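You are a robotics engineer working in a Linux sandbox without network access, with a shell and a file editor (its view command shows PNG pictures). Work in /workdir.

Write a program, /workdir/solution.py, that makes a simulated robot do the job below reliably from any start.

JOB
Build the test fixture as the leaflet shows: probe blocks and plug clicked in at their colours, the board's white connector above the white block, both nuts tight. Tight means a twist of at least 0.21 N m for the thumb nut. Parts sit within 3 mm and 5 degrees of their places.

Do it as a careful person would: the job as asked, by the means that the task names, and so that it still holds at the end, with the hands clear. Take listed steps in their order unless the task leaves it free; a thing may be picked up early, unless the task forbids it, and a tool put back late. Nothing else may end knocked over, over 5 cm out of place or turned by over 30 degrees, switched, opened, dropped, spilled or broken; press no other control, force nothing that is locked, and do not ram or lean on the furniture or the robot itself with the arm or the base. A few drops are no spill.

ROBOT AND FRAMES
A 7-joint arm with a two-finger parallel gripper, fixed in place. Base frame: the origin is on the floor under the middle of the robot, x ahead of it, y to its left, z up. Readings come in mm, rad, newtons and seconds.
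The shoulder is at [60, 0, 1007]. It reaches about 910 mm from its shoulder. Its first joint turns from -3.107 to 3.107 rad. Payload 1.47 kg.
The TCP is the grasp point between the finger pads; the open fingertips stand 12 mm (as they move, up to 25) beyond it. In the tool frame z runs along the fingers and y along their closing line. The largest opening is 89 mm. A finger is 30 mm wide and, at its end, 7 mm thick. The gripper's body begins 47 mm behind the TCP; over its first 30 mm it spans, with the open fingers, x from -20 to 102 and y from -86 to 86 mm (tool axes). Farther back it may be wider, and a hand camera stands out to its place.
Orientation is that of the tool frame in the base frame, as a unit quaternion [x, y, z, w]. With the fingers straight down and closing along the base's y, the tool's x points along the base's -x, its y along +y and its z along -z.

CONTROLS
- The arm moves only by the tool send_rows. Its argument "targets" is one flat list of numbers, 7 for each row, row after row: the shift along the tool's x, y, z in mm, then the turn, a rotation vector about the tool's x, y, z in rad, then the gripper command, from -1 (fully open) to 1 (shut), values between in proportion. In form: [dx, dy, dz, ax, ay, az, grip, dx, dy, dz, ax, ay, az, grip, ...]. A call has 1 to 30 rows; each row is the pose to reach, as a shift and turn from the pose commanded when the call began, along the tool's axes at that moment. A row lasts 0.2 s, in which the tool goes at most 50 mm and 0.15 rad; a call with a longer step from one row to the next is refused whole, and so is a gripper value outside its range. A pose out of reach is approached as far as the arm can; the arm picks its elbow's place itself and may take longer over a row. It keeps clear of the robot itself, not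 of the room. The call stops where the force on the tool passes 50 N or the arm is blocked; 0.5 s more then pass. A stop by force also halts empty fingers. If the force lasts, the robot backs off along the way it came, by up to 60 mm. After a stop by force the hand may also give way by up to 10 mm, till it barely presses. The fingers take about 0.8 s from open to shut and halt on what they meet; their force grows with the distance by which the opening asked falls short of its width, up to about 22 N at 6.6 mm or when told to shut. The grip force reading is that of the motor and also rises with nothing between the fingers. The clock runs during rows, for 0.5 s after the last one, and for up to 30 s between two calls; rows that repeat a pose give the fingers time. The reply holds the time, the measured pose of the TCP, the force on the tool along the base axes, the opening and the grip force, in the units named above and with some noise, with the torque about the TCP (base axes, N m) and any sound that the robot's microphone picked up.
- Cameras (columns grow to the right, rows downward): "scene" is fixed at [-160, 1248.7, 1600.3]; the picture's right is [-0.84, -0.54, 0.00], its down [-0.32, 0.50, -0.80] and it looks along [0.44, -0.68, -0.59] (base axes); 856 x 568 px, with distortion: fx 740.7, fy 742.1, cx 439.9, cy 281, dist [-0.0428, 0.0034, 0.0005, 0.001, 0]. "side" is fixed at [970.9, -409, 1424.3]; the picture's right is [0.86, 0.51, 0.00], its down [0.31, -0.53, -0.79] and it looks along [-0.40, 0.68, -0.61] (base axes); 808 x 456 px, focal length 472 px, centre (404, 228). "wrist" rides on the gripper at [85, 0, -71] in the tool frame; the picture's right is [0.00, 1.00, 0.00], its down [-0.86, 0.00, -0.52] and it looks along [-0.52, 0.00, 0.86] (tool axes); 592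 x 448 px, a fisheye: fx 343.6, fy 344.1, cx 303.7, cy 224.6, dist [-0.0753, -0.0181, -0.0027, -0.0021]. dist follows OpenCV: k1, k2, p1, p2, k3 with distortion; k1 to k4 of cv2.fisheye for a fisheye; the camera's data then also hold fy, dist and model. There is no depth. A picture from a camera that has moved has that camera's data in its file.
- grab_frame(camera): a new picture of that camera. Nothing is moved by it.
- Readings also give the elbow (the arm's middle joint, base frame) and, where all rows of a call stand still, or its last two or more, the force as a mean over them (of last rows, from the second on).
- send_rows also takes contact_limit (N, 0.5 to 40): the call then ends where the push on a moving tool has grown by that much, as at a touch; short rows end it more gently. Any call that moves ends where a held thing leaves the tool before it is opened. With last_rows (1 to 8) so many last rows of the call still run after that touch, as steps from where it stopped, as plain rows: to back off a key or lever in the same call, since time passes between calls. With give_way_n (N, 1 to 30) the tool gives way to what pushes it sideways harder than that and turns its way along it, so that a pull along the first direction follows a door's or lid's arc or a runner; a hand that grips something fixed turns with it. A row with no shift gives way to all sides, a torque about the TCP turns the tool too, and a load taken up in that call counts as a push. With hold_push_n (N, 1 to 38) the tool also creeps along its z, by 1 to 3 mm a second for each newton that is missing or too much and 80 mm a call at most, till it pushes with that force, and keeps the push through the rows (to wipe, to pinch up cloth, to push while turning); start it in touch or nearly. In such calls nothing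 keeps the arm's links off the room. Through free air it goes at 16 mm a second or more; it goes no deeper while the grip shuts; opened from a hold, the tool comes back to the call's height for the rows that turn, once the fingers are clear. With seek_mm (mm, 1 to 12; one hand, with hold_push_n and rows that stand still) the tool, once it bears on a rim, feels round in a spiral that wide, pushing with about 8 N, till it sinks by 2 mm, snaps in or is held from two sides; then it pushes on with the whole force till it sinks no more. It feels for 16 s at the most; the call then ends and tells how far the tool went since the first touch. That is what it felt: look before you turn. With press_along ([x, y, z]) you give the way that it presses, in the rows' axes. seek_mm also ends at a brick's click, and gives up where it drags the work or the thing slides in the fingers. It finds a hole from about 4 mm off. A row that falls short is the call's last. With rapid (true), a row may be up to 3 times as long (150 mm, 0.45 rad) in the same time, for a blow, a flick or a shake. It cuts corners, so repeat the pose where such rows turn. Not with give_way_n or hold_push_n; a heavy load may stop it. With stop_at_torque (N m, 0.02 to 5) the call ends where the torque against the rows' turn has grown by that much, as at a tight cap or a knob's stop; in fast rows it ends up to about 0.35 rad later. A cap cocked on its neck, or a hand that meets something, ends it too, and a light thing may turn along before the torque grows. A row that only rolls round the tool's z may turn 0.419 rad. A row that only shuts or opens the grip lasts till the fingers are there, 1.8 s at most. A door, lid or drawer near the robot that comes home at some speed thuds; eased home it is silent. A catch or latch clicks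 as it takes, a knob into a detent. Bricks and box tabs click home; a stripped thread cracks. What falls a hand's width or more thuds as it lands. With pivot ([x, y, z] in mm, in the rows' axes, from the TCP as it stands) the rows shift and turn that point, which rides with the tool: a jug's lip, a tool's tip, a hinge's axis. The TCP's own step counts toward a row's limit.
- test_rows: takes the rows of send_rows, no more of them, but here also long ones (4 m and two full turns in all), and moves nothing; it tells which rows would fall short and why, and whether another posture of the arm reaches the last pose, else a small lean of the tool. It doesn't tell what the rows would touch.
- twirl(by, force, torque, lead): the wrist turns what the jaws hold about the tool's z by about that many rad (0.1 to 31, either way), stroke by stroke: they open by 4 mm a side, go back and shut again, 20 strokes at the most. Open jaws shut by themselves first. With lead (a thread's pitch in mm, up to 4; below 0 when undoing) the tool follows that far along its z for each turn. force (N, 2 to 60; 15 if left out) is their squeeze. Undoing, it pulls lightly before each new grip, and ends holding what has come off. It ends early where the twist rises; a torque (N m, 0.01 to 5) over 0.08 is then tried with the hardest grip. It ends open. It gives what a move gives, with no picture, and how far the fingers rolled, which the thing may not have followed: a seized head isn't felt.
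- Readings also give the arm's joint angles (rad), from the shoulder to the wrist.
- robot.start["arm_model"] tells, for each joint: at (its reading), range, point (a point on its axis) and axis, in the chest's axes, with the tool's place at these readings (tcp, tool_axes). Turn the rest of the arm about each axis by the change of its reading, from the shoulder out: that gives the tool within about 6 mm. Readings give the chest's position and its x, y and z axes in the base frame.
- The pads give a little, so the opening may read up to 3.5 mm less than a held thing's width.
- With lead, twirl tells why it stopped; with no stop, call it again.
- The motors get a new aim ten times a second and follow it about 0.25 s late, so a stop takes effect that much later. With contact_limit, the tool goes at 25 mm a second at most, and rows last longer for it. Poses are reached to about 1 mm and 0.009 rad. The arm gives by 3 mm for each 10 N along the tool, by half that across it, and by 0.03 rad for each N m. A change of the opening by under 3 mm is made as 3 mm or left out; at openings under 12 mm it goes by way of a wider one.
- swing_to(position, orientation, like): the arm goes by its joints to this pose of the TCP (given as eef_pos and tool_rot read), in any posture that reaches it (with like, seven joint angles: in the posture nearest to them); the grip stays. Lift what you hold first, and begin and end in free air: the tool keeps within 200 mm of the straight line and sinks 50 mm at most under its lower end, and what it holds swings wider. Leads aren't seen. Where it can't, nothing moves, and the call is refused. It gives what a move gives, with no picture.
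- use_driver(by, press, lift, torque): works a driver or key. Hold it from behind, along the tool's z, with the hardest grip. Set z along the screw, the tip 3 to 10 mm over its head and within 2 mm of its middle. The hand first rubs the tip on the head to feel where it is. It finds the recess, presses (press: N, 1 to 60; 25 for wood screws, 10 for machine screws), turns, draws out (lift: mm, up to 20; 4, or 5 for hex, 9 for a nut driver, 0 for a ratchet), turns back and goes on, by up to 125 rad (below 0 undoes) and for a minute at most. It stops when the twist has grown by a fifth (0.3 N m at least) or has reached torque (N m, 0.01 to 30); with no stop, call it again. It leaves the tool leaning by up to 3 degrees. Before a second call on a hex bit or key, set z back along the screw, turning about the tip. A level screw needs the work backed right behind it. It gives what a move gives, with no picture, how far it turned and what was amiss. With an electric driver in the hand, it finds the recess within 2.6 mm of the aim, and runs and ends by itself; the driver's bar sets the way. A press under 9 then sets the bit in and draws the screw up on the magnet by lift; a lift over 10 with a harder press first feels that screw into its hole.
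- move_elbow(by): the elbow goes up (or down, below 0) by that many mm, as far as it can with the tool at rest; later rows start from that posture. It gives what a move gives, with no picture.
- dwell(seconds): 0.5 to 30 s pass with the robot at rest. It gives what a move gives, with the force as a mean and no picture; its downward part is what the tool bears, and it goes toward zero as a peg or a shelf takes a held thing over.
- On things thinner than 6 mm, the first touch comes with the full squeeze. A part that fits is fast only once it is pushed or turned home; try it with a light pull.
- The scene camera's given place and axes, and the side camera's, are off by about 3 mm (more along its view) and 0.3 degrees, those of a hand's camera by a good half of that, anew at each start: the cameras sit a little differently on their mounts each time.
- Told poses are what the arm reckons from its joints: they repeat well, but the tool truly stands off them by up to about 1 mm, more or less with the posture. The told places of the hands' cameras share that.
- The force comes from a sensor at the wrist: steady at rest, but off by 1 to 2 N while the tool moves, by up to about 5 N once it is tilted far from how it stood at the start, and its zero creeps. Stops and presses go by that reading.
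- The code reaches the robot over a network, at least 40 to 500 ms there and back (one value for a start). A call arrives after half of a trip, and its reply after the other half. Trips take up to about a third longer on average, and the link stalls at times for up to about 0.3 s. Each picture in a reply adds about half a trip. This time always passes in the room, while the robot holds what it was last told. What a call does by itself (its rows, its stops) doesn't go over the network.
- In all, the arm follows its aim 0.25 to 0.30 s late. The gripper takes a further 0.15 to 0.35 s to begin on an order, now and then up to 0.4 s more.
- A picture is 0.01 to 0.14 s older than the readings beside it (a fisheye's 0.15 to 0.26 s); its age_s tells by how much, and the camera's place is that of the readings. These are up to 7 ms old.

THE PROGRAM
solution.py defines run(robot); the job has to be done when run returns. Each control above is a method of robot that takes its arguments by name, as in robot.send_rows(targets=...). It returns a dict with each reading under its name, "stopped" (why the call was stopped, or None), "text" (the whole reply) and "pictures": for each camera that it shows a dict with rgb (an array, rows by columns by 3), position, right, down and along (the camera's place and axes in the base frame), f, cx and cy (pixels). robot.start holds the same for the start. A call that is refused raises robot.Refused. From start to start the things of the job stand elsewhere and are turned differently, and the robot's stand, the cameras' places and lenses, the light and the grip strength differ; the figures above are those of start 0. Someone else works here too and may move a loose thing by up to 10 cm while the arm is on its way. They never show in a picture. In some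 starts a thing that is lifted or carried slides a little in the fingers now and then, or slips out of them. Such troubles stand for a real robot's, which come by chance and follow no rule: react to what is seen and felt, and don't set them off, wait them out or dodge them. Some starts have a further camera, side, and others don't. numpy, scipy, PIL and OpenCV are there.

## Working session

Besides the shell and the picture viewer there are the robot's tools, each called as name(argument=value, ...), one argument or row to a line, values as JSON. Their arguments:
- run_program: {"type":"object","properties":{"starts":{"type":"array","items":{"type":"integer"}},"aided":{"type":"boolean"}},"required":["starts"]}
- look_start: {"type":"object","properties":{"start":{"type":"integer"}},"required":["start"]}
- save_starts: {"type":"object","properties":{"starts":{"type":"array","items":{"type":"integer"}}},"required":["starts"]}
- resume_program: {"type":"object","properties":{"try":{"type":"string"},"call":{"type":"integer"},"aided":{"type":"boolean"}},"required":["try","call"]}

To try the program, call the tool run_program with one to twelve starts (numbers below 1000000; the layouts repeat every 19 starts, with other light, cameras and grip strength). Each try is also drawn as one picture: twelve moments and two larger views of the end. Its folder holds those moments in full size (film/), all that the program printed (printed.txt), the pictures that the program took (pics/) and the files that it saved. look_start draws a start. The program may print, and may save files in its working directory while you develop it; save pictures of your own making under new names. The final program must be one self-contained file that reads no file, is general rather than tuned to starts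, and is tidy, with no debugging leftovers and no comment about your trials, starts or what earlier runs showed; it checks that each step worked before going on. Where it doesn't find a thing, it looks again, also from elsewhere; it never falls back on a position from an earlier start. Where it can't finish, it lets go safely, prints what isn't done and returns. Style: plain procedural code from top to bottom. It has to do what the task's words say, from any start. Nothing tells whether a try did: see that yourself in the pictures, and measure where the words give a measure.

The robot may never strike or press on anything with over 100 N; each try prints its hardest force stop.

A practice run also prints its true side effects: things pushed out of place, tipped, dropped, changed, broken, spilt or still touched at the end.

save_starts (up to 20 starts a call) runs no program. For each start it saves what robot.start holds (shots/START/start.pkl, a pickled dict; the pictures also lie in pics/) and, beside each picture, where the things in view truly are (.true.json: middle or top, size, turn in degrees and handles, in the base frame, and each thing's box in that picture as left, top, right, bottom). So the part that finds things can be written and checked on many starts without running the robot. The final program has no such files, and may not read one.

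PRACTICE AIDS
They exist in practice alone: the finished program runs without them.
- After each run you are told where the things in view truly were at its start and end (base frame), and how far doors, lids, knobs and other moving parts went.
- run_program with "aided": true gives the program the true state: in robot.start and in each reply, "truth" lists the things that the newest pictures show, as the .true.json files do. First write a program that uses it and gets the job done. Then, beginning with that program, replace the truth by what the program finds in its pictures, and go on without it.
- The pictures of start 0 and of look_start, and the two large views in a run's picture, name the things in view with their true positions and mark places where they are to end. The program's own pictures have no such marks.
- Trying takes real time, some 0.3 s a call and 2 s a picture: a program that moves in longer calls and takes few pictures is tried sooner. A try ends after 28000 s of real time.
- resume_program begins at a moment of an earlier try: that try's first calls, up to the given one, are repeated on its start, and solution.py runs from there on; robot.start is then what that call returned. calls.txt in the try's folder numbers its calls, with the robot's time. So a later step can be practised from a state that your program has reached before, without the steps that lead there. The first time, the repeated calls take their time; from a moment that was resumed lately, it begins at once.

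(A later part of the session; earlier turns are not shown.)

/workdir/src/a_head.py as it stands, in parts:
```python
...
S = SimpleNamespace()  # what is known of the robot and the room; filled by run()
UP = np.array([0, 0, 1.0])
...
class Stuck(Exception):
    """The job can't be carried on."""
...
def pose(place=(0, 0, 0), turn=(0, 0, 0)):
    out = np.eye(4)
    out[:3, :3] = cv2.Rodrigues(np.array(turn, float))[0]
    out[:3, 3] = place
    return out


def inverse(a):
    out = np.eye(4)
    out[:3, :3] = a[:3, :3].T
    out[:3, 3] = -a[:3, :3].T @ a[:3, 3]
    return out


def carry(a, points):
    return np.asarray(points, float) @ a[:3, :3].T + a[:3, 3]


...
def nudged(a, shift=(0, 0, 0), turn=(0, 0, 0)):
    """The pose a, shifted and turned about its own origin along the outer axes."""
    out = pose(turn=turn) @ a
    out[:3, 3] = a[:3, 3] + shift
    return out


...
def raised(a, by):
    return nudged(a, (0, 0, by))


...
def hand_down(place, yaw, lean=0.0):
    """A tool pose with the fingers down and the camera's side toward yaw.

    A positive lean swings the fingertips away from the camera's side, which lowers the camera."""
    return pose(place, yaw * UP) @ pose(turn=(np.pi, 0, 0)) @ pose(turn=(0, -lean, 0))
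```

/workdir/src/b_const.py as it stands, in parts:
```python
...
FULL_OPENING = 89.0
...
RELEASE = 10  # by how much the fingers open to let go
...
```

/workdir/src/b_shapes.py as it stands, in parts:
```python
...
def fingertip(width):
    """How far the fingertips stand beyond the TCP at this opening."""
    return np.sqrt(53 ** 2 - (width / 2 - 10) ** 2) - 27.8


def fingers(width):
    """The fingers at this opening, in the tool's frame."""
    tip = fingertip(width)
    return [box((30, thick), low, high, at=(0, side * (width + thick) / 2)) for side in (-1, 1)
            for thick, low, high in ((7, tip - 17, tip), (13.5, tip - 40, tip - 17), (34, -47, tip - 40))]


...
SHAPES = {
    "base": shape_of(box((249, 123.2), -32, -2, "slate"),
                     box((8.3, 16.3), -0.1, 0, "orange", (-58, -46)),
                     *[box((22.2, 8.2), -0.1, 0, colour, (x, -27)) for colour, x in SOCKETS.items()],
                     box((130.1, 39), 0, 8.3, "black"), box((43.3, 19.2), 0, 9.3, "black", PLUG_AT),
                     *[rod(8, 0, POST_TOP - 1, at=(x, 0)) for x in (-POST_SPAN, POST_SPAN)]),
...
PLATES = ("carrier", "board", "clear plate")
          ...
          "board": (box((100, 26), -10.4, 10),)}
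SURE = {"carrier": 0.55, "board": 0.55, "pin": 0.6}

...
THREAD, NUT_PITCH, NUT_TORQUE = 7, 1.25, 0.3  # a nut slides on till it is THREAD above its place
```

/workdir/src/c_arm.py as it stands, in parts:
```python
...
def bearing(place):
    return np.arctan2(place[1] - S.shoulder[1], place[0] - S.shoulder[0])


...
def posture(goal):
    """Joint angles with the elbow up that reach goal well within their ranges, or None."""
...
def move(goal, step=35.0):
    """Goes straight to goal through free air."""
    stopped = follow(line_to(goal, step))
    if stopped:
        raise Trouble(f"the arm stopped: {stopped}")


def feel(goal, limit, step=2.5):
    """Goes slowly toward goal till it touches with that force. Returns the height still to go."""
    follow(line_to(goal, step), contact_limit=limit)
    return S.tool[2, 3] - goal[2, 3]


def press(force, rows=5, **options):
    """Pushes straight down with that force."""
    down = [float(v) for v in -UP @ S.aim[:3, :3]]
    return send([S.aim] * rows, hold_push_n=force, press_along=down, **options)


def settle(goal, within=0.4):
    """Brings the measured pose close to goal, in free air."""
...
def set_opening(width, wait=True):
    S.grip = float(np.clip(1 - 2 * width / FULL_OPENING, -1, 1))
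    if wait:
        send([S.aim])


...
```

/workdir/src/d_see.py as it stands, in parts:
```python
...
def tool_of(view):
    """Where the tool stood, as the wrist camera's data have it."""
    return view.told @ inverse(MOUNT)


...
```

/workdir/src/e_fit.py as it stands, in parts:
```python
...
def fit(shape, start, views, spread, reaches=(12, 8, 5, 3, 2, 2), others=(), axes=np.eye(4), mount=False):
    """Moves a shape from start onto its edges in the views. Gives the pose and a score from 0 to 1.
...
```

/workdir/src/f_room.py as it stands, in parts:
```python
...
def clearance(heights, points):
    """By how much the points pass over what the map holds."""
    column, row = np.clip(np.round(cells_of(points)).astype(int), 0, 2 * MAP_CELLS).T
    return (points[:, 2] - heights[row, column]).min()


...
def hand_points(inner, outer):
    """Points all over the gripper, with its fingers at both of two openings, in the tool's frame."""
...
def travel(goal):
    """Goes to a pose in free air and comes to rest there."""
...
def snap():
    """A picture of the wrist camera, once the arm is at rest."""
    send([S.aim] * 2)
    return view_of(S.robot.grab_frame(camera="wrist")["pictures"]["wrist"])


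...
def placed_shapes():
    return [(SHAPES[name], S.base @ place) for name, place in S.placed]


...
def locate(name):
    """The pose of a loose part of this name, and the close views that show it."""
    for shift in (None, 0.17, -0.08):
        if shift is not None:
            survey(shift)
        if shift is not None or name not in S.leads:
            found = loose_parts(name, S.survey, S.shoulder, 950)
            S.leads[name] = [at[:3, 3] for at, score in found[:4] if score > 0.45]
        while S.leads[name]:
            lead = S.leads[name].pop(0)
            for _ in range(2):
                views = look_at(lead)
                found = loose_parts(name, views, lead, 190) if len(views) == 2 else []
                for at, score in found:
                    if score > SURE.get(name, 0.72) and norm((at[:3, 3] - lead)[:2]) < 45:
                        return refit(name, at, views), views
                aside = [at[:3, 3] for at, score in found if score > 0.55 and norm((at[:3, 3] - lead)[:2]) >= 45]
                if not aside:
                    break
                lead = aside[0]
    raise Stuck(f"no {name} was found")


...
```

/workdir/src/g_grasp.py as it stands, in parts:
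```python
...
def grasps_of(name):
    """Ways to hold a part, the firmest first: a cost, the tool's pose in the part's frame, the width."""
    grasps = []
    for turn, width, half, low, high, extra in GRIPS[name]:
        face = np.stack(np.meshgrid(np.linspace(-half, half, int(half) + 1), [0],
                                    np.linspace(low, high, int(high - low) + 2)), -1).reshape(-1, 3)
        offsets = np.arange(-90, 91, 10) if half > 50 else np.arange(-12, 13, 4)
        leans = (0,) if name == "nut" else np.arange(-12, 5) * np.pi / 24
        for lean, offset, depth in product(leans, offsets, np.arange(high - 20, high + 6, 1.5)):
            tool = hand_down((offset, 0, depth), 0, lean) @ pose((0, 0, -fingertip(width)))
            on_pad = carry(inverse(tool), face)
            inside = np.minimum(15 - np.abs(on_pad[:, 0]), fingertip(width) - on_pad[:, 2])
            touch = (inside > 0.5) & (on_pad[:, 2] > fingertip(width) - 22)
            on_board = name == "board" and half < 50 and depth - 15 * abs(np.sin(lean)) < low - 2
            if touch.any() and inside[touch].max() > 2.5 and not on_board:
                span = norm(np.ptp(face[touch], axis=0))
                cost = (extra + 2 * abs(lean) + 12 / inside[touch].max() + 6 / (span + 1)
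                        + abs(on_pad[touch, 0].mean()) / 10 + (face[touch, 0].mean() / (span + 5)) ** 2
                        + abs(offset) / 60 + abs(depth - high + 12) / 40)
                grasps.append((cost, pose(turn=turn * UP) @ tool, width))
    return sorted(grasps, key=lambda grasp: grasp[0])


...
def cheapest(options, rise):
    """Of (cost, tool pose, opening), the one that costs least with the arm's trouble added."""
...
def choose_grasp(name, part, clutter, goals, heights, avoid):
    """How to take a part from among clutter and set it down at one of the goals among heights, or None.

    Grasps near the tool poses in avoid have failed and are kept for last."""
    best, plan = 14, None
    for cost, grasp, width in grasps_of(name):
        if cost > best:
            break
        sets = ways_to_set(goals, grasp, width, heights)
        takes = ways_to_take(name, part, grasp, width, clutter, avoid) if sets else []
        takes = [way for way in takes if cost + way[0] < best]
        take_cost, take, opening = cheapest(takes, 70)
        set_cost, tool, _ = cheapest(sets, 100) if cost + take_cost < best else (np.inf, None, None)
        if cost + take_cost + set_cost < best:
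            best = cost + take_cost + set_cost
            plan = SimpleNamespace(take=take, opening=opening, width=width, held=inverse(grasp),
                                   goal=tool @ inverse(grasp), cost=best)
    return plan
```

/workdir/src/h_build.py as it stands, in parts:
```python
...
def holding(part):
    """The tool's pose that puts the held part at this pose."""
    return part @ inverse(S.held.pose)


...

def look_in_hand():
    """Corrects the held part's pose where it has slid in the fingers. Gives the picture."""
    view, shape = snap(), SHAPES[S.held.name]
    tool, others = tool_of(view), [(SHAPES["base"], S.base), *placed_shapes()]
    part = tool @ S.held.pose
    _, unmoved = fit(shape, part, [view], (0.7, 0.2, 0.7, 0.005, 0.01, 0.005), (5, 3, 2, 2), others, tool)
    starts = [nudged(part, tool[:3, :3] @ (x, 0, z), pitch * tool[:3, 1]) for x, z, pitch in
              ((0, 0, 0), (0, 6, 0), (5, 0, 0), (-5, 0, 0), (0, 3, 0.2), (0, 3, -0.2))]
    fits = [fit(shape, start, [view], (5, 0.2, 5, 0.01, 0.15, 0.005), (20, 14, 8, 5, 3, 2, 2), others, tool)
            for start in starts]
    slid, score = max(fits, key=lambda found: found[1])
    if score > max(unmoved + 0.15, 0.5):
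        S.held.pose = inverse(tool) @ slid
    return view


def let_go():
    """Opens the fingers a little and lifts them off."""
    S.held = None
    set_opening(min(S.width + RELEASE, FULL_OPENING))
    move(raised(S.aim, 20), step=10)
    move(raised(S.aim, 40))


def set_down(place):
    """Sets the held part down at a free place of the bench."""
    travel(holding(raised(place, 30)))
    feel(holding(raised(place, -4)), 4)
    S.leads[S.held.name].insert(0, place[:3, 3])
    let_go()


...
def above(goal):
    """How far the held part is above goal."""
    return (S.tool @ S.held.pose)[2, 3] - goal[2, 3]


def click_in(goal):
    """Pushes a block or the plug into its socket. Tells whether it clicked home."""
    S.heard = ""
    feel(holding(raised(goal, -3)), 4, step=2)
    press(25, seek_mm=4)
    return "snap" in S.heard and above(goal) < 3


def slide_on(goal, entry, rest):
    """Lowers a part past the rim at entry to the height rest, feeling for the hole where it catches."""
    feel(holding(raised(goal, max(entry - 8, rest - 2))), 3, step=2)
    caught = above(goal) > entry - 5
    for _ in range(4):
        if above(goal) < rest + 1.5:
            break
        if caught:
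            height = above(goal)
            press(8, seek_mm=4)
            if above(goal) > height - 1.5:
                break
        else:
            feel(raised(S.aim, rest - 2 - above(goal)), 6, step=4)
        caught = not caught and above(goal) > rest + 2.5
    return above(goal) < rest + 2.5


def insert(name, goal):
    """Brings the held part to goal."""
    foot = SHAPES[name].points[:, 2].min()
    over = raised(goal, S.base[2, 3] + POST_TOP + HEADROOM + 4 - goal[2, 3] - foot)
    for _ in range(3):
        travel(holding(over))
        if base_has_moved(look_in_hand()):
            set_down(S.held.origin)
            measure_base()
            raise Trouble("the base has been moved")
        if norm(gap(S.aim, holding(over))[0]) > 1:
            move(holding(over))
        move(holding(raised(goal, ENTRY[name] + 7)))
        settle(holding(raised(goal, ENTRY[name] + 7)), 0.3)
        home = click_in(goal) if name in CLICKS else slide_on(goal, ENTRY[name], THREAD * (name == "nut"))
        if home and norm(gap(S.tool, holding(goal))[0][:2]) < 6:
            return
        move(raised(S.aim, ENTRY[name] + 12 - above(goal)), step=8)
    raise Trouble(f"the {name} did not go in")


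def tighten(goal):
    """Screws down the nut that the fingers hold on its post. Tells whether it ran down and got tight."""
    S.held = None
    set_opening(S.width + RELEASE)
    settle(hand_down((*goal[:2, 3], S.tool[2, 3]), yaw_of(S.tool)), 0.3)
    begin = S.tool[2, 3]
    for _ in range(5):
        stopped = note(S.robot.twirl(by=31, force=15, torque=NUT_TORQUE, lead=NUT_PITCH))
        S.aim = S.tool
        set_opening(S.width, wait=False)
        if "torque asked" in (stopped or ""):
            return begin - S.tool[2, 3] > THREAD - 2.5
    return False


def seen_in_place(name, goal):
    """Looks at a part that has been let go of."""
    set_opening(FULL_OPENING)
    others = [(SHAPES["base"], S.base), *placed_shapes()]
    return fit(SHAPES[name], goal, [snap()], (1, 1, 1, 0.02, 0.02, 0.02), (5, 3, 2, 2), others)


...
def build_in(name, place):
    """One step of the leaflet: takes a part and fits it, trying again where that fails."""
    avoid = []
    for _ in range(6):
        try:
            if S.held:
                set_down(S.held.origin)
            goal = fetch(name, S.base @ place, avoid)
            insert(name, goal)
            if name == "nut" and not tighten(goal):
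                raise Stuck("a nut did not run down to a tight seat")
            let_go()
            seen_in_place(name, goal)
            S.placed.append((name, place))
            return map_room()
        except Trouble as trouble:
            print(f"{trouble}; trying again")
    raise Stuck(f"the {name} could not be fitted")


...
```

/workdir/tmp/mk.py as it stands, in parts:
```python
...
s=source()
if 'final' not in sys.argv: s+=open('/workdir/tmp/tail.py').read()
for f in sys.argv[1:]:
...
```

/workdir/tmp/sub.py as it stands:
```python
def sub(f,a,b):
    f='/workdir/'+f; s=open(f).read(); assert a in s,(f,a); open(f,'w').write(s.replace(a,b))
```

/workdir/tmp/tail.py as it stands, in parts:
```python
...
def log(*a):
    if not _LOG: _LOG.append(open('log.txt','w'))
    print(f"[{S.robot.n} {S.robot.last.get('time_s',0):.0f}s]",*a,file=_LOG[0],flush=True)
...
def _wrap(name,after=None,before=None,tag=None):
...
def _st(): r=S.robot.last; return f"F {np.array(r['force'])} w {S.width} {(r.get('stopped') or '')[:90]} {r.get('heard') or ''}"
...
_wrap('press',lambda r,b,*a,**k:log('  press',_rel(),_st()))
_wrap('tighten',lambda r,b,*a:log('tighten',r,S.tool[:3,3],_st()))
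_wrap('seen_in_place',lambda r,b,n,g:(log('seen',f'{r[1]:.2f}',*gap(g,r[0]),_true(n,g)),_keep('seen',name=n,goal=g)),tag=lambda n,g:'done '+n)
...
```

View /workdir/tmp/v.png

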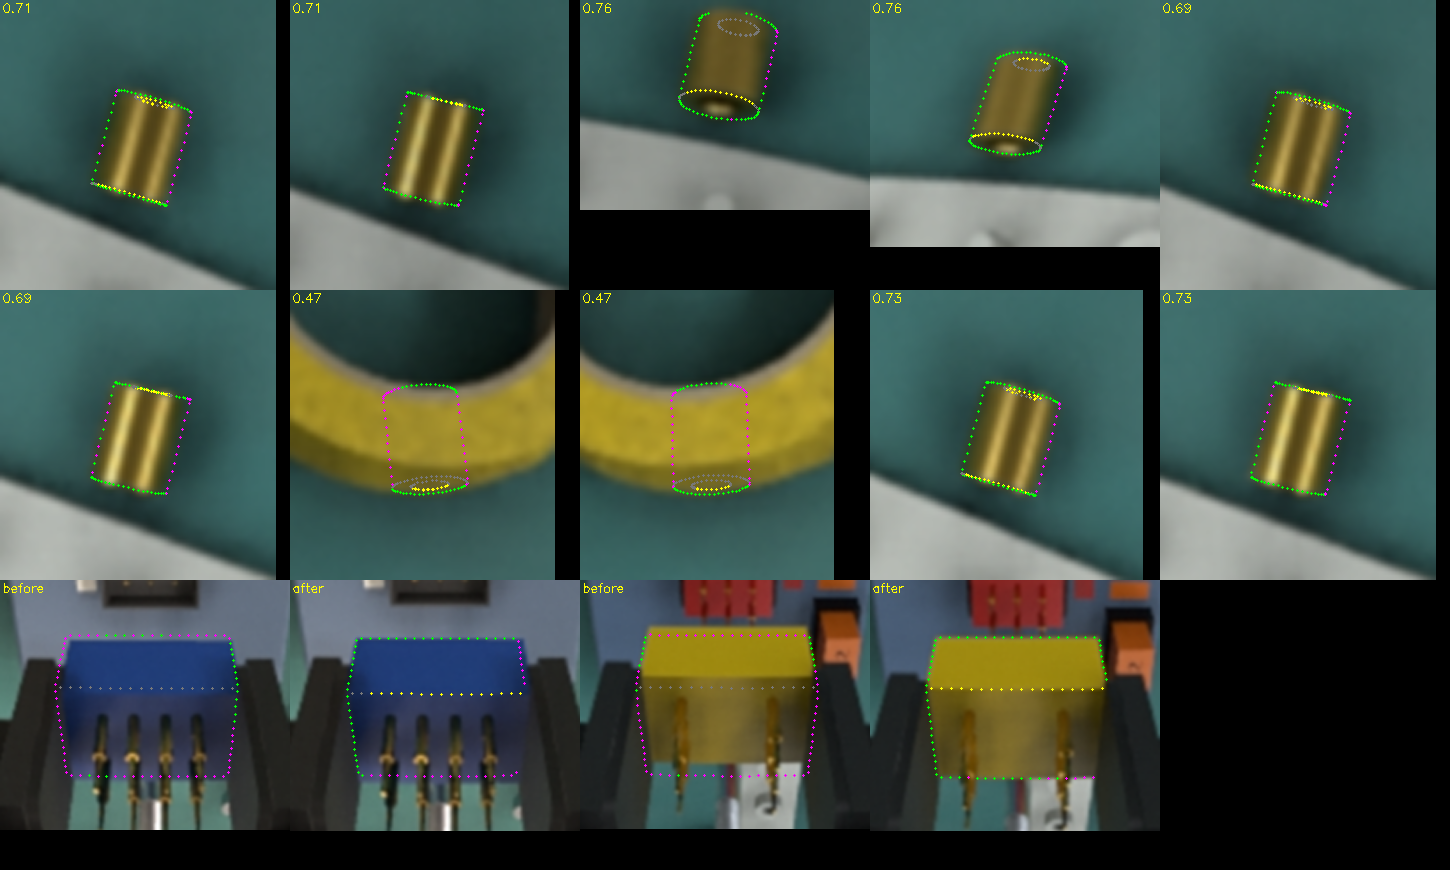

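```bash
cd /workdir; python - <<'E'
import sys; sys.path.insert(0,'tmp')
from sub import sub
f='src/h_build.py'; s=open(f).read()
def cut(s,a,b,new): i=s.index(a); j=s.index(b,i); return s[:i]+new+s[j:]
s=cut(s,'def look_in_hand','def set_down','''def look_in_hand():
    """Corrects the held part's pose where it has slid in the fingers. Gives the picture."""
    view, shape = snap(), SHAPES[S.held.name]
    tool, others = tool_of(view), [(SHAPES["base"], S.base), *placed_shapes()]
    part, closing = tool @ S.held.pose, tool[:3, 1]
    axes = pose(turn=np.arctan2(-closing[0], closing[1]) * UP)
    _, unmoved = fit(shape, part, [view], (0.7, 0.2, 0.7, 0.005, 0.01, 0.005), (5, 3, 2, 2), others, axes)
    sideways = 5 if S.held.name in PLATES else 0.3  # one picture can't tell that of a small part
    fits = [fit(shape, nudged(part, -drop * UP, pitch * closing), [view], (sideways, 0.2, 5, 0.01, 0.15, 0.005),
                (20, 14, 8, 5, 3, 2, 2), others, axes) for drop, pitch in ((0, 0), (5, 0), (10, 0), (3, 0.2), (3, -0.2))]
    slid, score = max(fits, key=lambda found: found[1])
    if score > max(unmoved + 0.15, 0.45):
        S.held.pose = inverse(tool) @ slid
    return view


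def let_go():
    """Opens the fingers a little, lifts them clear and opens them wide."""
    S.held = None
    set_opening(min(S.width + RELEASE, FULL_OPENING))
    move(raised(S.aim, 20), step=10)
    move(raised(S.aim, max(20, 8 - clearance(S.wide, carry(S.aim, hand_points(0, 89))))))
    set_opening(FULL_OPENING)


''')
s=cut(s,'def click_in','def insert','''def click_in(goal):
    """Pushes a block or the plug into its socket. Tells whether it clicked home."""
    S.heard = ""
    feel(holding(raised(goal, -6)), 4, step=2)
    if above(goal) > 2.5 and "snap" not in S.heard:
        press(25, seek_mm=4)
    for force in (25, 32):
        if above(goal) < 5 and "snap" not in S.heard:
            press(force, rows=8)
    return "snap" in S.heard and above(goal) < 5


def slide_on(goal, entry, rest):
    """Lowers a part past the rim at entry to the height rest, feeling for the hole where it catches."""
    near = rest + min((entry - rest) / 2, 5)
    feel(holding(raised(goal, max(entry - 8, rest - 2))), 3, step=2)
    for _ in range(3):
        if above(goal) < entry - 5:
            for _ in range(2):
                if above(goal) > rest + 1.5:
                    feel(raised(S.aim, rest - 2 - above(goal)), 6, step=4)
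        height = above(goal)
        if height < near:
            return True
        press(8, seek_mm=4)
        if above(goal) > height - 1.5:
            break
    return above(goal) < near


''')
s=cut(s,'def tighten','def seen_in_place','''def round_nut(nut):
    """The tool's pose with the fingers round a nut, as nearly upright as the arm can have it."""
    for lean in np.arange(0, 0.3, 0.02):
        tool = hand_down(carry(nut, (0, 0, 3)), bearing(nut[:3, 3]), -lean) @ pose((0, 0, 6 - fingertip(30)))
        if posture(raised(tool, 50)) is not None:
            return tool
    raise Stuck("a post is out of reach")


def tighten(goal):
    """Screws down a nut that stands on its post's thread. Tells whether it ran down and got tight."""
    tool = round_nut(raised(goal, THREAD))
    set_opening(46, wait=False)
    travel(raised(tool, 30))
    settle(raised(tool, 30), 0.3)
    feel(tool, 6, step=5)
    for _ in range(6):
        stopped = note(S.robot.twirl(by=31, force=15, torque=NUT_TORQUE, lead=NUT_PITCH))
        S.aim = S.tool
        set_opening(S.width, wait=False)
        if "torque asked" in (stopped or ""):
            break
    tight = "torque asked" in (stopped or "") and tool[2, 3] - S.tool[2, 3] > THREAD - 2.5
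    let_go()
    return tight


''')
s=s.replace('''    set_opening(FULL_OPENING)
    others = [(SHAPES["base"]''','''    others = [(SHAPES["base"]''').replace('''            if name == "nut" and not tighten(goal):
                raise Stuck("a nut did not run down to a tight seat")
            let_go()
''','''            let_go()
            if name == "nut" and not tighten(goal):
                raise Stuck("a nut did not run down to a tight seat")
''')
open(f,'w').write(s)
sub('src/g_grasp.py','''        leans = (0,) if name == "nut" else np.arange(-12, 5) * np.pi / 24
        for lean, offset, depth in product(leans, offsets,''','''        for lean, offset, depth in product(np.arange(-12, 5) * np.pi / 24, offsets,''')
sub('src/g_grasp.py','cheapest(sets, 100)','cheapest(sets, 125)')
sub('src/b_shapes.py','SURE = {"carrier": 0.55, "board": 0.55, "pin": 0.6}','SURE = {"carrier": 0.55, "board": 0.55, "pin": 0.65, "brass spacer": 0.6}')
sub('src/f_room.py','''    for shift in (None, 0.17, -0.08):
''','''    for shift, doubt in ((None, 0), (0.17, 0.06), (-0.08, 0.12)):
''')
sub('src/f_room.py','score > SURE.get(name, 0.72) and','score > SURE.get(name, 0.72) - doubt and')
sub('tmp/tail.py',"_wrap('tighten',lambda r,b,*a:log('tighten',r,S.tool[:3,3],_st()))","""_wrap('tighten',lambda r,b,*a:log('tighten',r)); _wrap('round_nut',lambda r,b,*a:log('round nut',r[:3,3],f'lean {np.degrees(np.arccos(min(1,-r[2,2]))):.1f}'))
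_note=note
def note(r):
    if 'rolled' in r.get('text',''): log('  twirl',np.array(r['eef_pos']),r['force'],r['ft_torque'],r.get('stopped'),r.get('heard'),{k:v for k,v in r.items() if 'roll' in k})
    if r.get('heard') not in (None,'snap') or (r.get('stopped') and not any(k in r['stopped'] for k in('as much as was asked','it sank','torque asked'))): log('  !! reply',r.get('heard'),r.get('stopped'),r['eef_pos'])
    return _note(r)""")
E
python -c "
exec(open('/workdir/tmp/ev.py').read())
print(fingertip(0),fingertip(20),fingertip(89))"; python tmp/mk.py
```

```text
24.24805471869242 25.2 12.433692348577704
1358 lines
```

run_program(
  starts=[76,80,39,41,45,48,51,53],
  aided=true,
)

```text
start 76: the program ran to its end; ended at 377 s after 208 calls; force stops 0; side effects: fx blue is still touched; picture: runs/017_start76/film.png
truly, at the start (base frame, mm): fixture base middle [585.0, 359.0, 805.0], turned -3.0 degrees; brown carrier plate middle [754.0, 79.0, 756.0], turned -45.0 degrees; sample board middle [800.0, 178.0, 764.0], turned -45.0 degrees; clear pressure plate middle [436.0, 699.0, 757.0], turned -136.0 degrees; short brass spacer middle [423.0, 554.0, 751.0], turned 25.0 degrees; long black spacer middle [235.0, 506.0, 760.0], turned 98.0 degrees; locating pin middle [369.0, 433.0, 752.0], turned -165.0 degrees; short brass spacer middle [153.0, 478.0, 751.0], turned 83.0 degrees; long black spacer middle [385.0, 233.0, 760.0], turned -157.0 degrees; locating pin middle [303.0, 312.0, 752.0], turned -114.0 degrees; red probe block middle [279.0, 437.0, 759.0], turned -142.0 degrees; yellow probe block middle [416.0, 263.0, 759.0], turned -144.0 degrees; blue probe block middle [243.0, 670.0, 759.0], turned -94.0 degrees;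 white probe block middle [320.0, 366.0, 759.0], turned 4.0 degrees; orange coding plug middle [546.0, 116.0, 753.0], turned 38.0 degrees; thumb nut middle [668.0, -34.0, 748.0], turned -138.0 degrees
truly, at the end (base frame, mm): fixture base middle [585.0, 359.0, 805.0], turned -3.0 degrees; brown carrier plate middle [754.0, 79.0, 756.0], turned -45.0 degrees; sample board middle [800.0, 178.0, 764.0], turned -45.0 degrees; clear pressure plate middle [436.0, 699.0, 757.0], turned -136.0 degrees; short brass spacer middle [423.0, 554.0, 751.0], turned 25.0 degrees; long black spacer middle [235.0, 506.0, 760.0], turned 98.0 degrees; locating pin middle [369.0, 433.0, 752.0], turned -165.0 degrees; short brass spacer middle [153.0, 478.0, 751.0], turned 83.0 degrees; long black spacer middle [385.0, 233.0, 760.0], turned -157.0 degrees; locating pin middle [303.0, 312.0, 752.0], turned -114.0 degrees; red probe block middle [534.0, 362.0, 793.0], turned 177.0 degrees; yellow probe block middle [568.0, 360.0, 793.0], turned 176.0 degrees; blue probe block middle [601.0, 359.0, 811.0], turned -3.0 degrees; white probe block middle [320.0, 366.0, 759.0], turned 4.0 degrees; orange coding plug middle [495.0, 319.0, 787.0], turned -3.0 degrees; thumb nut middle [668.0, -34.0, 748.0], turned -138.0 degrees
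the blue block did not go in; trying again
no free way was found; trying again
no free way was found; trying again
no free way was found; trying again
no free way was found; trying again
no free way was found; trying again
Stopped: the blue block could not be fitted. Not done: blue block, white block, brass spacer, brass spacer, carrier, pin, pin, board, black spacer, black spacer, clear plate, nut, nut
The hand could not be withdrawn: no free way was found.
calls 208 pics 36 time 376.5 real 497

start 80: the program ran to its end; ended at 1137 s after 812 calls; force stops 0; side effects: none; picture: runs/017_start80/film.png
truly, at the start (base frame, mm): fixture base middle [650.0, 69.0, 805.0], turned 44.0 degrees; brown carrier plate middle [807.0, -98.0, 756.0], turned -45.0 degrees; sample board middle [892.0, 29.0, 758.0], turned -133.0 degrees; clear pressure plate middle [461.0, 403.0, 757.0], turned -49.0 degrees; short brass spacer middle [639.0, 322.0, 751.0], turned -105.0 degrees; long black spacer middle [589.0, 252.0, 760.0], turned -127.0 degrees; locating pin middle [677.0, 246.0, 752.0], turned -82.0 degrees; short brass spacer middle [612.0, 352.0, 751.0], turned 106.0 degrees; long black spacer middle [327.0, 284.0, 760.0], turned -48.0 degrees; locating pin middle [531.0, 93.0, 752.0], turned 56.0 degrees; red probe block middle [308.0, 203.0, 759.0], turned 173.0 degrees; yellow probe block middle [386.0, 170.0, 759.0], turned 151.0 degrees; blue probe block middle [201.0, 381.0, 759.0], turned 17.0 degrees; white probe block middle [411.0, 266.0, 759.0], turned -49.0 degrees; orange coding plug middle [656.0, -149.0, 753.0], turned -19.0 degrees; thumb nut middle [712.0, -98.0, 748.0], turned -133.0 degrees
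truly, at the end (base frame, mm): fixture base middle [650.0, 69.0, 805.0], turned 44.0 degrees; brown carrier plate middle [807.0, -98.0, 756.0], turned -45.0 degrees; sample board middle [892.0, 29.0, 758.0], turned -133.0 degrees; clear pressure plate middle [461.0, 403.0, 757.0], turned -49.0 degrees; short brass spacer middle [639.0, 322.0, 751.0], turned -105.0 degrees; long black spacer middle [589.0, 252.0, 760.0], turned -127.0 degrees; locating pin middle [677.0, 246.0, 752.0], turned -82.0 degrees; short brass spacer middle [612.0, 352.0, 751.0], turned 106.0 degrees; long black spacer middle [327.0, 284.0, 760.0], turned -48.0 degrees; locating pin middle [531.0, 93.0, 752.0], turned 56.0 degrees; red probe block middle [613.0, 33.0, 793.0], turned -136.0 degrees; yellow probe block middle [638.0, 57.0, 793.0], turned -136.0 degrees; blue probe block middle [662.0, 81.0, 793.0], turned -136.0 degrees; white probe block middle [686.0, 104.0, 793.0], turned -136.0 degrees; orange coding plug middle [619.0, -26.0, 787.0], turned -136.0 degrees; thumb nut middle [712.0, -98.0, 748.0], turned -133.0 degrees
the arm stopped: fell short; trying again
the white block was not gripped as planned; trying again
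the white block was not gripped as planned; trying again
the white block was not gripped as planned; trying again
the white block was not gripped as planned; trying again
the white block was not gripped as planned; trying again
Stopped: the white block could not be fitted. Not done: white block, brass spacer, brass spacer, carrier, pin, pin, board, black spacer, black spacer, clear plate, nut, nut
calls 812 pics 223 time 1137.0 real 1305

start 39: the program ran to its end; ended at 415 s after 295 calls; force stops 0; side effects: none; picture: runs/017_start39/film.png
truly, at the start (base frame, mm): fixture base middle [549.0, 269.0, 805.0], turned -136.0 degrees; brown carrier plate middle [682.0, -107.0, 744.0], turned -35.0 degrees; sample board middle [800.0, 36.0, 764.0], turned -45.0 degrees; clear pressure plate middle [450.0, 589.0, 757.0], turned -58.0 degrees; short brass spacer middle [241.0, 580.0, 751.0], turned 141.0 degrees; long black spacer middle [133.0, 474.0, 760.0], turned 122.0 degrees; locating pin middle [676.0, 124.0, 752.0], turned -57.0 degrees; short brass spacer middle [193.0, 392.0, 751.0], turned -102.0 degrees; long black spacer middle [418.0, 274.0, 760.0], turned -32.0 degrees; locating pin middle [281.0, 303.0, 752.0], turned 26.0 degrees; red probe block middle [284.0, 371.0, 759.0], turned 100.0 degrees; yellow probe block middle [387.0, 192.0, 759.0], turned -38.0 degrees; blue probe block middle [247.0, 411.0, 759.0], turned -12.0 degrees; white probe block middle [352.0, 129.0, 759.0], turned 0.0 degrees; orange coding plug middle [611.0, 171.0, 753.0], turned 144.0 degrees; thumb nut middle [526.0, -14.0, 748.0], turned 52.0 degrees
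truly, at the end (base frame, mm): fixture base middle [549.0, 269.0, 805.0], turned -136.0 degrees; brown carrier plate middle [682.0, -107.0, 744.0], turned -35.0 degrees; sample board middle [800.0, 36.0, 764.0], turned -45.0 degrees; clear pressure plate middle [450.0, 589.0, 757.0], turned -58.0 degrees; short brass spacer middle [241.0, 580.0, 751.0], turned 141.0 degrees; long black spacer middle [133.0, 474.0, 760.0], turned 122.0 degrees; locating pin middle [676.0, 124.0, 752.0], turned -57.0 degrees; short brass spacer middle [193.0, 392.0, 751.0], turned -102.0 degrees; long black spacer middle [418.0, 274.0, 760.0], turned -32.0 degrees; locating pin middle [281.0, 303.0, 752.0], turned 26.0 degrees; red probe block middle [585.0, 304.0, 793.0], turned -136.0 degrees; yellow probe block middle [387.0, 192.0, 759.0], turned -38.0 degrees; blue probe block middle [247.0, 411.0, 759.0], turned -12.0 degrees; white probe block middle [352.0, 129.0, 759.0], turned 0.0 degrees; orange coding plug middle [580.0, 363.0, 787.0], turned -136.0 degrees; thumb nut middle [526.0, -14.0, 748.0], turned 52.0 degrees
the arm stopped: fell short; trying again
Stopped: no red block was found. Not done: red block, yellow block, blue block, white block, brass spacer, brass spacer, carrier, pin, pin, board, black spacer, black spacer, clear plate, nut, nut
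calls 295 pics 81 time 415.4 real 519

start 41: the program ran to its end; ended at 444 s after 301 calls; force stops 0; side effects: none; picture: runs/017_start41/film.png
truly, at the start (base frame, mm): fixture base middle [473.0, -259.0, 805.0], turned 97.0 degrees; brown carrier plate middle [436.0, -538.0, 756.0], turned -93.0 degrees; sample board middle [590.0, -550.0, 760.0], turned -106.0 degrees; clear pressure plate middle [613.0, 47.0, 757.0], turned 82.0 degrees; short brass spacer middle [445.0, 216.0, 751.0], turned 31.0 degrees; long black spacer middle [281.0, -248.0, 760.0], turned -6.0 degrees; locating pin middle [344.0, -366.0, 752.0], turned 130.0 degrees; short brass spacer middle [599.0, -161.0, 751.0], turned -34.0 degrees; long black spacer middle [492.0, 54.0, 766.0], turned 169.0 degrees; locating pin middle [511.0, 232.0, 752.0], turned -158.0 degrees; red probe block middle [415.0, -75.0, 759.0], turned -27.0 degrees; yellow probe block middle [345.0, -210.0, 759.0], turned 71.0 degrees; blue probe block middle [343.0, 129.0, 759.0], turned 116.0 degrees; white probe block middle [349.0, -47.0, 759.0], turned 11.0 degrees; orange coding plug middle [307.0, -478.0, 753.0], turned 130.0 degrees; thumb nut middle [363.0, -589.0, 748.0], turned -89.0 degrees
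truly, at the end (base frame, mm): fixture base middle [473.0, -259.0, 805.0], turned 97.0 degrees; brown carrier plate middle [436.0, -538.0, 756.0], turned -93.0 degrees; sample board middle [590.0, -550.0, 760.0], turned -106.0 degrees; clear pressure plate middle [613.0, 47.0, 757.0], turned 82.0 degrees; short brass spacer middle [445.0, 216.0, 751.0], turned 31.0 degrees; long black spacer middle [281.0, -248.0, 760.0], turned -6.0 degrees; locating pin middle [344.0, -366.0, 752.0], turned 130.0 degrees; short brass spacer middle [599.0, -161.0, 751.0], turned -34.0 degrees; long black spacer middle [492.0, 54.0, 766.0], turned 169.0 degrees; locating pin middle [511.0, 232.0, 752.0], turned -158.0 degrees; red probe block middle [479.0, -310.0, 793.0], turned 97.0 degrees; yellow probe block middle [475.0, -276.0, 793.0], turned -83.0 degrees; blue probe block middle [343.0, 129.0, 759.0], turned 116.0 degrees; white probe block middle [349.0, -47.0, 759.0], turned 11.0 degrees; orange coding plug middle [529.0, -341.0, 787.0], turned 98.0 degrees; thumb nut middle [363.0, -589.0, 748.0], turned -89.0 degrees
the plug is no longer where it was; trying again
the arm stopped: fell short; trying again
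Stopped: no yellow block was found. Not done: yellow block, blue block, white block, brass spacer, brass spacer, carrier, pin, pin, board, black spacer, black spacer, clear plate, nut, nut
calls 301 pics 75 time 443.7 real 548

start 45: the program ran to its end; ended at 299 s after 217 calls; force stops 0; side effects: none; picture: runs/017_start45/film.png
truly, at the start (base frame, mm): fixture base middle [300.0, 506.0, 805.0], turned 0.0 degrees; brown carrier plate middle [570.0, 485.0, 756.0], turned 0.0 degrees; sample board middle [539.0, 601.0, 758.0], turned 17.0 degrees; clear pressure plate middle [0.0, 740.0, 757.0], turned -92.0 degrees; short brass spacer middle [81.0, 497.0, 757.0], turned 145.0 degrees; long black spacer middle [-9.0, 376.0, 760.0], turned -134.0 degrees; locating pin middle [182.0, 390.0, 752.0], turned -162.0 degrees; short brass spacer middle [67.0, 590.0, 751.0], turned 47.0 degrees; long black spacer middle [-67.0, 560.0, 760.0], turned 71.0 degrees; locating pin middle [274.0, 664.0, 752.0], turned -180.0 degrees; red probe block middle [-65.0, 328.0, 759.0], turned 22.0 degrees; yellow probe block middle [213.0, 317.0, 759.0], turned -119.0 degrees; blue probe block middle [54.0, 408.0, 759.0], turned 17.0 degrees; white probe block middle [30.0, 308.0, 759.0], turned -124.0 degrees; orange coding plug middle [535.0, 308.0, 753.0], turned 105.0 degrees; thumb nut middle [641.0, 354.0, 748.0], turned -46.0 degrees
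truly, at the end (base frame, mm): fixture base middle [300.0, 506.0, 805.0], turned 0.0 degrees; brown carrier plate middle [570.0, 485.0, 756.0], turned 0.0 degrees; sample board middle [539.0, 601.0, 758.0], turned 17.0 degrees; clear pressure plate middle [0.0, 740.0, 757.0], turned -92.0 degrees; short brass spacer middle [81.0, 497.0, 757.0], turned 145.0 degrees; long black spacer middle [-9.0, 376.0, 760.0], turned -134.0 degrees; locating pin middle [182.0, 390.0, 752.0], turned -162.0 degrees; short brass spacer middle [67.0, 590.0, 751.0], turned 47.0 degrees; long black spacer middle [-67.0, 560.0, 760.0], turned 71.0 degrees; locating pin middle [274.0, 664.0, 752.0], turned -180.0 degrees; red probe block middle [249.0, 506.0, 793.0], turned 0.0 degrees; yellow probe block middle [213.0, 317.0, 759.0], turned -119.0 degrees; blue probe block middle [54.0, 408.0, 759.0], turned 17.0 degrees; white probe block middle [30.0, 308.0, 759.0], turned -124.0 degrees; orange coding plug middle [212.0, 460.0, 787.0], turned -180.0 degrees; thumb nut middle [641.0, 354.0, 748.0], turned -46.0 degrees
the plug is no longer where it was; trying again
the arm stopped: fell short; trying again
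Stopped: no red block was found. Not done: red block, yellow block, blue block, white block, brass spacer, brass spacer, carrier, pin, pin, board, black spacer, black spacer, clear plate, nut, nut
calls 217 pics 51 time 298.9 real 398

start 48: the program ran to its end; ended at 285 s after 215 calls; force stops 0; side effects: none; picture: runs/017_start48/film.png
truly, at the start (base frame, mm): fixture base middle [478.0, -228.0, 805.0], turned 145.0 degrees; brown carrier plate middle [435.0, -507.0, 756.0], turned -86.0 degrees; sample board middle [541.0, -490.0, 764.0], turned -90.0 degrees; clear pressure plate middle [597.0, 107.0, 757.0], turned 82.0 degrees; short brass spacer middle [469.0, 256.0, 751.0], turned 45.0 degrees; long black spacer middle [408.0, 53.0, 760.0], turned -146.0 degrees; locating pin middle [471.0, -24.0, 758.0], turned -180.0 degrees; short brass spacer middle [350.0, 66.0, 751.0], turned -2.0 degrees; long black spacer middle [644.0, -122.0, 760.0], turned 157.0 degrees; locating pin middle [407.0, 280.0, 752.0], turned -66.0 degrees; red probe block middle [394.0, 116.0, 759.0], turned -5.0 degrees; yellow probe block middle [342.0, -48.0, 759.0], turned 122.0 degrees; blue probe block middle [514.0, 267.0, 759.0], turned -14.0 degrees; white probe block middle [298.0, 29.0, 759.0], turned -152.0 degrees; orange coding plug middle [309.0, -465.0, 753.0], turned 18.0 degrees; thumb nut middle [356.0, -525.0, 748.0], turned -57.0 degrees
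truly, at the end (base frame, mm): fixture base middle [478.0, -228.0, 805.0], turned 145.0 degrees; brown carrier plate middle [435.0, -507.0, 756.0], turned -86.0 degrees; sample board middle [541.0, -490.0, 764.0], turned -90.0 degrees; clear pressure plate middle [597.0, 107.0, 757.0], turned 82.0 degrees; short brass spacer middle [469.0, 256.0, 751.0], turned 45.0 degrees; long black spacer middle [408.0, 53.0, 760.0], turned -146.0 degrees; locating pin middle [471.0, -24.0, 758.0], turned -180.0 degrees; short brass spacer middle [350.0, 66.0, 751.0], turned -2.0 degrees; long black spacer middle [644.0, -122.0, 760.0], turned 157.0 degrees; locating pin middle [407.0, 280.0, 752.0], turned -66.0 degrees; red probe block middle [520.0, -257.0, 793.0], turned 145.0 degrees; yellow probe block middle [342.0, -48.0, 759.0], turned 122.0 degrees; blue probe block middle [514.0, 267.0, 759.0], turned -14.0 degrees; white probe block middle [298.0, 29.0, 759.0], turned -152.0 degrees; orange coding plug middle [576.0, -241.0, 787.0], turned 145.0 degrees; thumb nut middle [356.0, -525.0, 748.0], turned -57.0 degrees
the arm stopped: fell short; trying again
Stopped: no red block was found. Not done: red block, yellow block, blue block, white block, brass spacer, brass spacer, carrier, pin, pin, board, black spacer, black spacer, clear plate, nut, nut
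calls 215 pics 53 time 285.1 real 393

start 51: the program ran to its end; ended at 413 s after 297 calls; force stops 0; side effects: none; picture: runs/017_start51/film.png
truly, at the start (base frame, mm): fixture base middle [467.0, -203.0, 805.0], turned -27.0 degrees; brown carrier plate middle [451.0, -475.0, 756.0], turned -93.0 degrees; sample board middle [541.0, -490.0, 764.0], turned -90.0 degrees; clear pressure plate middle [647.0, 130.0, 757.0], turned -165.0 degrees; short brass spacer middle [294.0, 78.0, 751.0], turned -1.0 degrees; long black spacer middle [425.0, 148.0, 760.0], turned -43.0 degrees; locating pin middle [592.0, -17.0, 752.0], turned 70.0 degrees; short brass spacer middle [558.0, 250.0, 751.0], turned 58.0 degrees; long black spacer middle [373.0, 13.0, 760.0], turned 83.0 degrees; locating pin middle [451.0, 260.0, 752.0], turned 57.0 degrees; red probe block middle [313.0, 24.0, 759.0], turned 41.0 degrees; yellow probe block middle [381.0, -48.0, 759.0], turned -133.0 degrees; blue probe block middle [336.0, 173.0, 759.0], turned 48.0 degrees; white probe block middle [383.0, 60.0, 759.0], turned 21.0 degrees; orange coding plug middle [347.0, -441.0, 753.0], turned -128.0 degrees; thumb nut middle [287.0, -560.0, 748.0], turned -4.0 degrees
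truly, at the end (base frame, mm): fixture base middle [467.0, -203.0, 805.0], turned -27.0 degrees; brown carrier plate middle [451.0, -475.0, 756.0], turned -93.0 degrees; sample board middle [541.0, -490.0, 764.0], turned -90.0 degrees; clear pressure plate middle [647.0, 130.0, 757.0], turned -165.0 degrees; short brass spacer middle [294.0, 78.0, 751.0], turned -1.0 degrees; long black spacer middle [425.0, 148.0, 760.0], turned -43.0 degrees; locating pin middle [592.0, -17.0, 752.0], turned 70.0 degrees; short brass spacer middle [558.0, 250.0, 751.0], turned 58.0 degrees; long black spacer middle [373.0, 13.0, 760.0], turned 83.0 degrees; locating pin middle [451.0, 260.0, 752.0], turned 57.0 degrees; red probe block middle [422.0, -180.0, 793.0], turned -27.0 degrees; yellow probe block middle [452.0, -195.0, 793.0], turned 153.0 degrees; blue probe block middle [482.0, -211.0, 793.0], turned 153.0 degrees; white probe block middle [383.0, 60.0, 759.0], turned 21.0 degrees; orange coding plug middle [368.0, -204.0, 787.0], turned 153.0 degrees; thumb nut middle [287.0, -560.0, 748.0], turned -4.0 degrees
the arm stopped: fell short; trying again
Stopped: no blue block was found. Not done: blue block, white block, brass spacer, brass spacer, carrier, pin, pin, board, black spacer, black spacer, clear plate, nut, nut
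calls 297 pics 62 time 412.9 real 515

start 53: the program ran to its end; ended at 756 s after 588 calls; force stops 0; side effects: none; picture: runs/017_start53/film.png
truly, at the start (base frame, mm): fixture base middle [478.0, 386.0, 805.0], turned 19.0 degrees; brown carrier plate middle [665.0, 114.0, 756.0], turned -45.0 degrees; sample board middle [767.0, 150.0, 763.0], turned 117.0 degrees; clear pressure plate middle [395.0, 751.0, 757.0], turned -95.0 degrees; short brass spacer middle [418.0, 558.0, 751.0], turned 11.0 degrees; long black spacer middle [298.0, 441.0, 760.0], turned -46.0 degrees; locating pin middle [378.0, 547.0, 752.0], turned 59.0 degrees; short brass spacer middle [119.0, 439.0, 751.0], turned -126.0 degrees; long black spacer middle [182.0, 547.0, 760.0], turned 151.0 degrees; locating pin middle [383.0, 187.0, 752.0], turned -124.0 degrees; red probe block middle [208.0, 497.0, 759.0], turned -46.0 degrees; yellow probe block middle [201.0, 386.0, 759.0], turned 99.0 degrees; blue probe block middle [128.0, 632.0, 759.0], turned -157.0 degrees; white probe block middle [260.0, 415.0, 759.0], turned 125.0 degrees; orange coding plug middle [484.0, 173.0, 753.0], turned -33.0 degrees; thumb nut middle [526.0, 77.0, 748.0], turned 26.0 degrees
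truly, at the end (base frame, mm): fixture base middle [478.0, 386.0, 805.0], turned 19.0 degrees; brown carrier plate middle [665.0, 114.0, 756.0], turned -45.0 degrees; sample board middle [767.0, 150.0, 763.0], turned 117.0 degrees; clear pressure plate middle [395.0, 751.0, 757.0], turned -95.0 degrees; short brass spacer middle [418.0, 558.0, 751.0], turned 11.0 degrees; long black spacer middle [298.0, 441.0, 760.0], turned -46.0 degrees; locating pin middle [378.0, 547.0, 752.0], turned 59.0 degrees; short brass spacer middle [119.0, 439.0, 751.0], turned -126.0 degrees; long black spacer middle [182.0, 547.0, 760.0], turned 151.0 degrees; locating pin middle [383.0, 187.0, 752.0], turned -124.0 degrees; red probe block middle [430.0, 370.0, 793.0], turned -161.0 degrees; yellow probe block middle [462.0, 381.0, 793.0], turned 19.0 degrees; blue probe block middle [494.0, 392.0, 793.0], turned 18.0 degrees; white probe block middle [526.0, 403.0, 793.0], turned 19.0 degrees; orange coding plug middle [410.0, 314.0, 787.0], turned -161.0 degrees; thumb nut middle [526.0, 77.0, 748.0], turned 26.0 degrees
the fingers met something on the way to the white block; trying again
the arm stopped: fell short; trying again
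the white block was not gripped as planned; trying again
the white block was not gripped as planned; trying again
the white block was not gripped as planned; trying again
the white block was not gripped as planned; trying again
Stopped: the white block could not be fitted. Not done: white block, brass spacer, brass spacer, carrier, pin, pin, board, black spacer, black spacer, clear plate, nut, nut
calls 588 pics 145 time 755.8 real 911
```

```bash
cd /workdir; for s in 39 45 80; do echo == $s; grep -m1 -B7 -A3 '!!' <(grep -v "no longer" runs/017_start$s/log.txt) | cut -c1-260; done; echo; grep -A32 "located blue" runs/017_start76/log.txt | cut -c1-240; grep -B6 -A12 -m1 'met something' runs/017_start53/log.txt | cut -c1-240
```

```text
== 39
== 45
[83 114s]   feel left 0.7  F [ 0.  -0.2 -0.1] w 53.9  
[85 117s] taken F [ 0.2 -0.3 -0.5] w 38.1  
[90 128s] inhand err [-0.64  1.    0.45] tilt 0/0 dyaw 0.2 
[96 136s]   feel left 12.8 part [-88.26 -45.38  21.84] F [0.2 0.1 0.8] w 38.1 stopped in row 9: the force on the tool changed by as much as was asked; the commanded pos 
[97 141s]   press part [-88.15 -45.41  15.24] F [ 0.  -0.6  1.4] w 38.1 stopped in row 5: it sank and bears again, or is held from two sides; the commanded pose i snap
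[103 147s] seen 0.98 [-0.23  0.51  0.55] [-0. -0. -0.] err [ 0.12 -0.12  0.01] tilt 0/0 dyaw 0.0
[103 147s] == done plug
[109 160s] !! travel the arm stopped on its way: fell short
[117 168s] !! travel the arm stopped on its way: fell short
[120 171s] look [-66. 327.] 2
[120 171s] located red block [-65.53 327.51 759.04] err [-0.53 -0.49  0.04] tilt 0/0 dyaw -0.5
== 80
[272 418s] survey 9
[278 427s] look [498. 254.] 2
[284 435s] look [341. 410.] 2
[284 435s] located white block [338.3  412.15 759.  ] err [-347.7   308.15  -34.  ] tilt 0/0 dyaw -88.9
[284 435s] plan cost 2.4 w 34/50 tip [ 0.  0. -8.] lean 0 spin 1.4 t 0.1
[291 444s] refit [-0.26  0.02 -0.06] err [-347.97  308.17  -34.05] tilt 0/0 dyaw -89.1 hover 0.55
[294 450s]   feel left 0.4  F [0.3 0.2 0.2] w 50.1  
[296 453s] !! take the white block was not gripped as planned
[303 463s] look [338. 412.] 2
[309 470s] look [494. 257.] 2
[315 478s] look [339. 411.] 2

[157 264s] located blue block [242.42 669.61 759.1 ] err [-0.58 -0.39  0.1 ] tilt 0/0 dyaw -0.0
[157 264s] plan cost 2.4 w 34/50 tip [ 0.  0. -8.] lean 0 spin 0.2 t 0.6
[165 274s] refit [ 0.41 -0.18  0.22] err [-0.18 -0.58  0.32] tilt 0/0 dyaw -0.0 hover 0.95
[168 279s]   feel left -0.3  F [-0.5 -0.1  0. ] w 50.0  
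[170 283s] taken F [-0.4 -0.1 -0.2] w 34.0  
[174 288s] inhand err [ 0.09 -0.02  1.42] tilt 0/1 dyaw 0.3 SLID [-0.07 -0.11 -3.74] [  0.03 -12.49   0.02] err [ 0.18 -0.16  5.16] tilt 13/1 dyaw 0.4
[181 298s]   feel left 15.4 part [16.81  0.33 30.37] F [-0.2 -0.1  0.5] w 34.0 stopped in row 7: the force on the tool changed by as much as was asked; the commanded pos 
[182 313s]   press part [13.34  0.28 27.66] F [-0.1 -0.1  1.9] w 34.0 stopped in row 5: it sank and bears again, or is held from two sides; the commanded pose i 
[188 320s] inhand err [-0.6  -0.4   3.66] tilt 0/12 dyaw 0.4 
[194 328s]   feel left 14.9 part [17.01  0.39 29.87] F [-0.7 -0.2  1.5] w 34.0 stopped in row 8: the force on the tool changed by as much as was asked; the commanded pos 
[195 345s]   press part [13.49  0.34 26.95] F [0.6 0.4 2.2] w 34.0 stopped in row 5: it sank and bears again, or is held from two sides; the commanded pose i 
[200 350s] inhand err [-1.2  -0.19  3.44] tilt 0/12 dyaw 0.6 
[206 359s]   feel left 14.7 part [17.79  0.29 29.67] F [-0.5  0.3  0.6] w 34.0 stopped in row 8: the force on the tool changed by as much as was asked; the commanded pos 
[207 375s]   press part [14.02  0.61 26.52] F [ 0.  -0.4  1.9] w 34.0 stopped in row 5: it sank and bears again, or is held from two sides; the commanded pose i 
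[208 376s] !! insert the blue block did not go in
[208 376s] !! travel no free way was found
[208 376s] !! set_down no free way was found
[208 376s] !! travel no free way was found
[208 376s] !! set_down no free way was found
[208 376s] !! travel no free way was found
[208 376s] !! set_down no free way was found
[208 376s] !! travel no free way was found
[208 376s] !! set_down no free way was found
[208 376s] !! travel no free way was found
[208 376s] !! set_down no free way was found
[208 376s] !! travel no free way was found
[208 376s] !! set_down no free way was found
[228 314s] == done blue block
[234 324s] look [261. 414.] 2
[234 324s] located white block [260.49 414.35 759.15] err [ 0.49 -0.65  0.15] tilt 0/0 dyaw -0.2
[234 324s] plan cost 3.0 w 34/50 tip [-0.  -0.  -6.5] lean 8 spin 1.1 t 0.7
[241 333s] refit [ 0.27 -0.14  0.22] err [ 0.76 -0.79  0.37] tilt 0/0 dyaw -0.3 hover 0.95
[244 337s]   feel left 17.5  F [-0.4  0.   0.5] w 50.0 stopped in row 4: the force on the tool changed by as much as was asked; the commanded pos 
[244 337s] !! take the fingers met something on the way to the white block
[251 345s] look [260. 414.] 2
[251 345s] located white block [260.48 414.27 759.15] err [ 0.48 -0.73  0.15] tilt 0/0 dyaw -0.3
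[251 345s] plan cost 3.4 w 34/42 tip [ 0.  0. -8.] lean 0 spin -2.1 t 0.4
[259 356s] refit [-0.37  0.18  0.21] err [ 0.1  -0.55  0.36] tilt 0/0 dyaw -0.4 hover 0.95
[262 361s]   feel left 0.1  F [0.3 0.2 0. ] w 42.4  
[264 363s] taken F [ 0.3 -0.1 -0.9] w 34.0  
[269 373s] inhand err [-0.18 -0.16  0.86] tilt 0/0 dyaw -0.4 
[275 382s]   feel left 8.4 part [50.63  0.49 23.36] F [ 0.2  0.3 -0.3] w 34.0 stopped in row 10: the force on the tool changed by as much as was asked; the commanded po 
[276 385s]   press part [51.54  0.47 20.56] F [ -9.7 -10.   24.5] w 34.0  snap
[286 399s] look [355. 466.] 2
[292 406s] look [201. 619.] 2
[298 412s] look [197. 624.] 2
```

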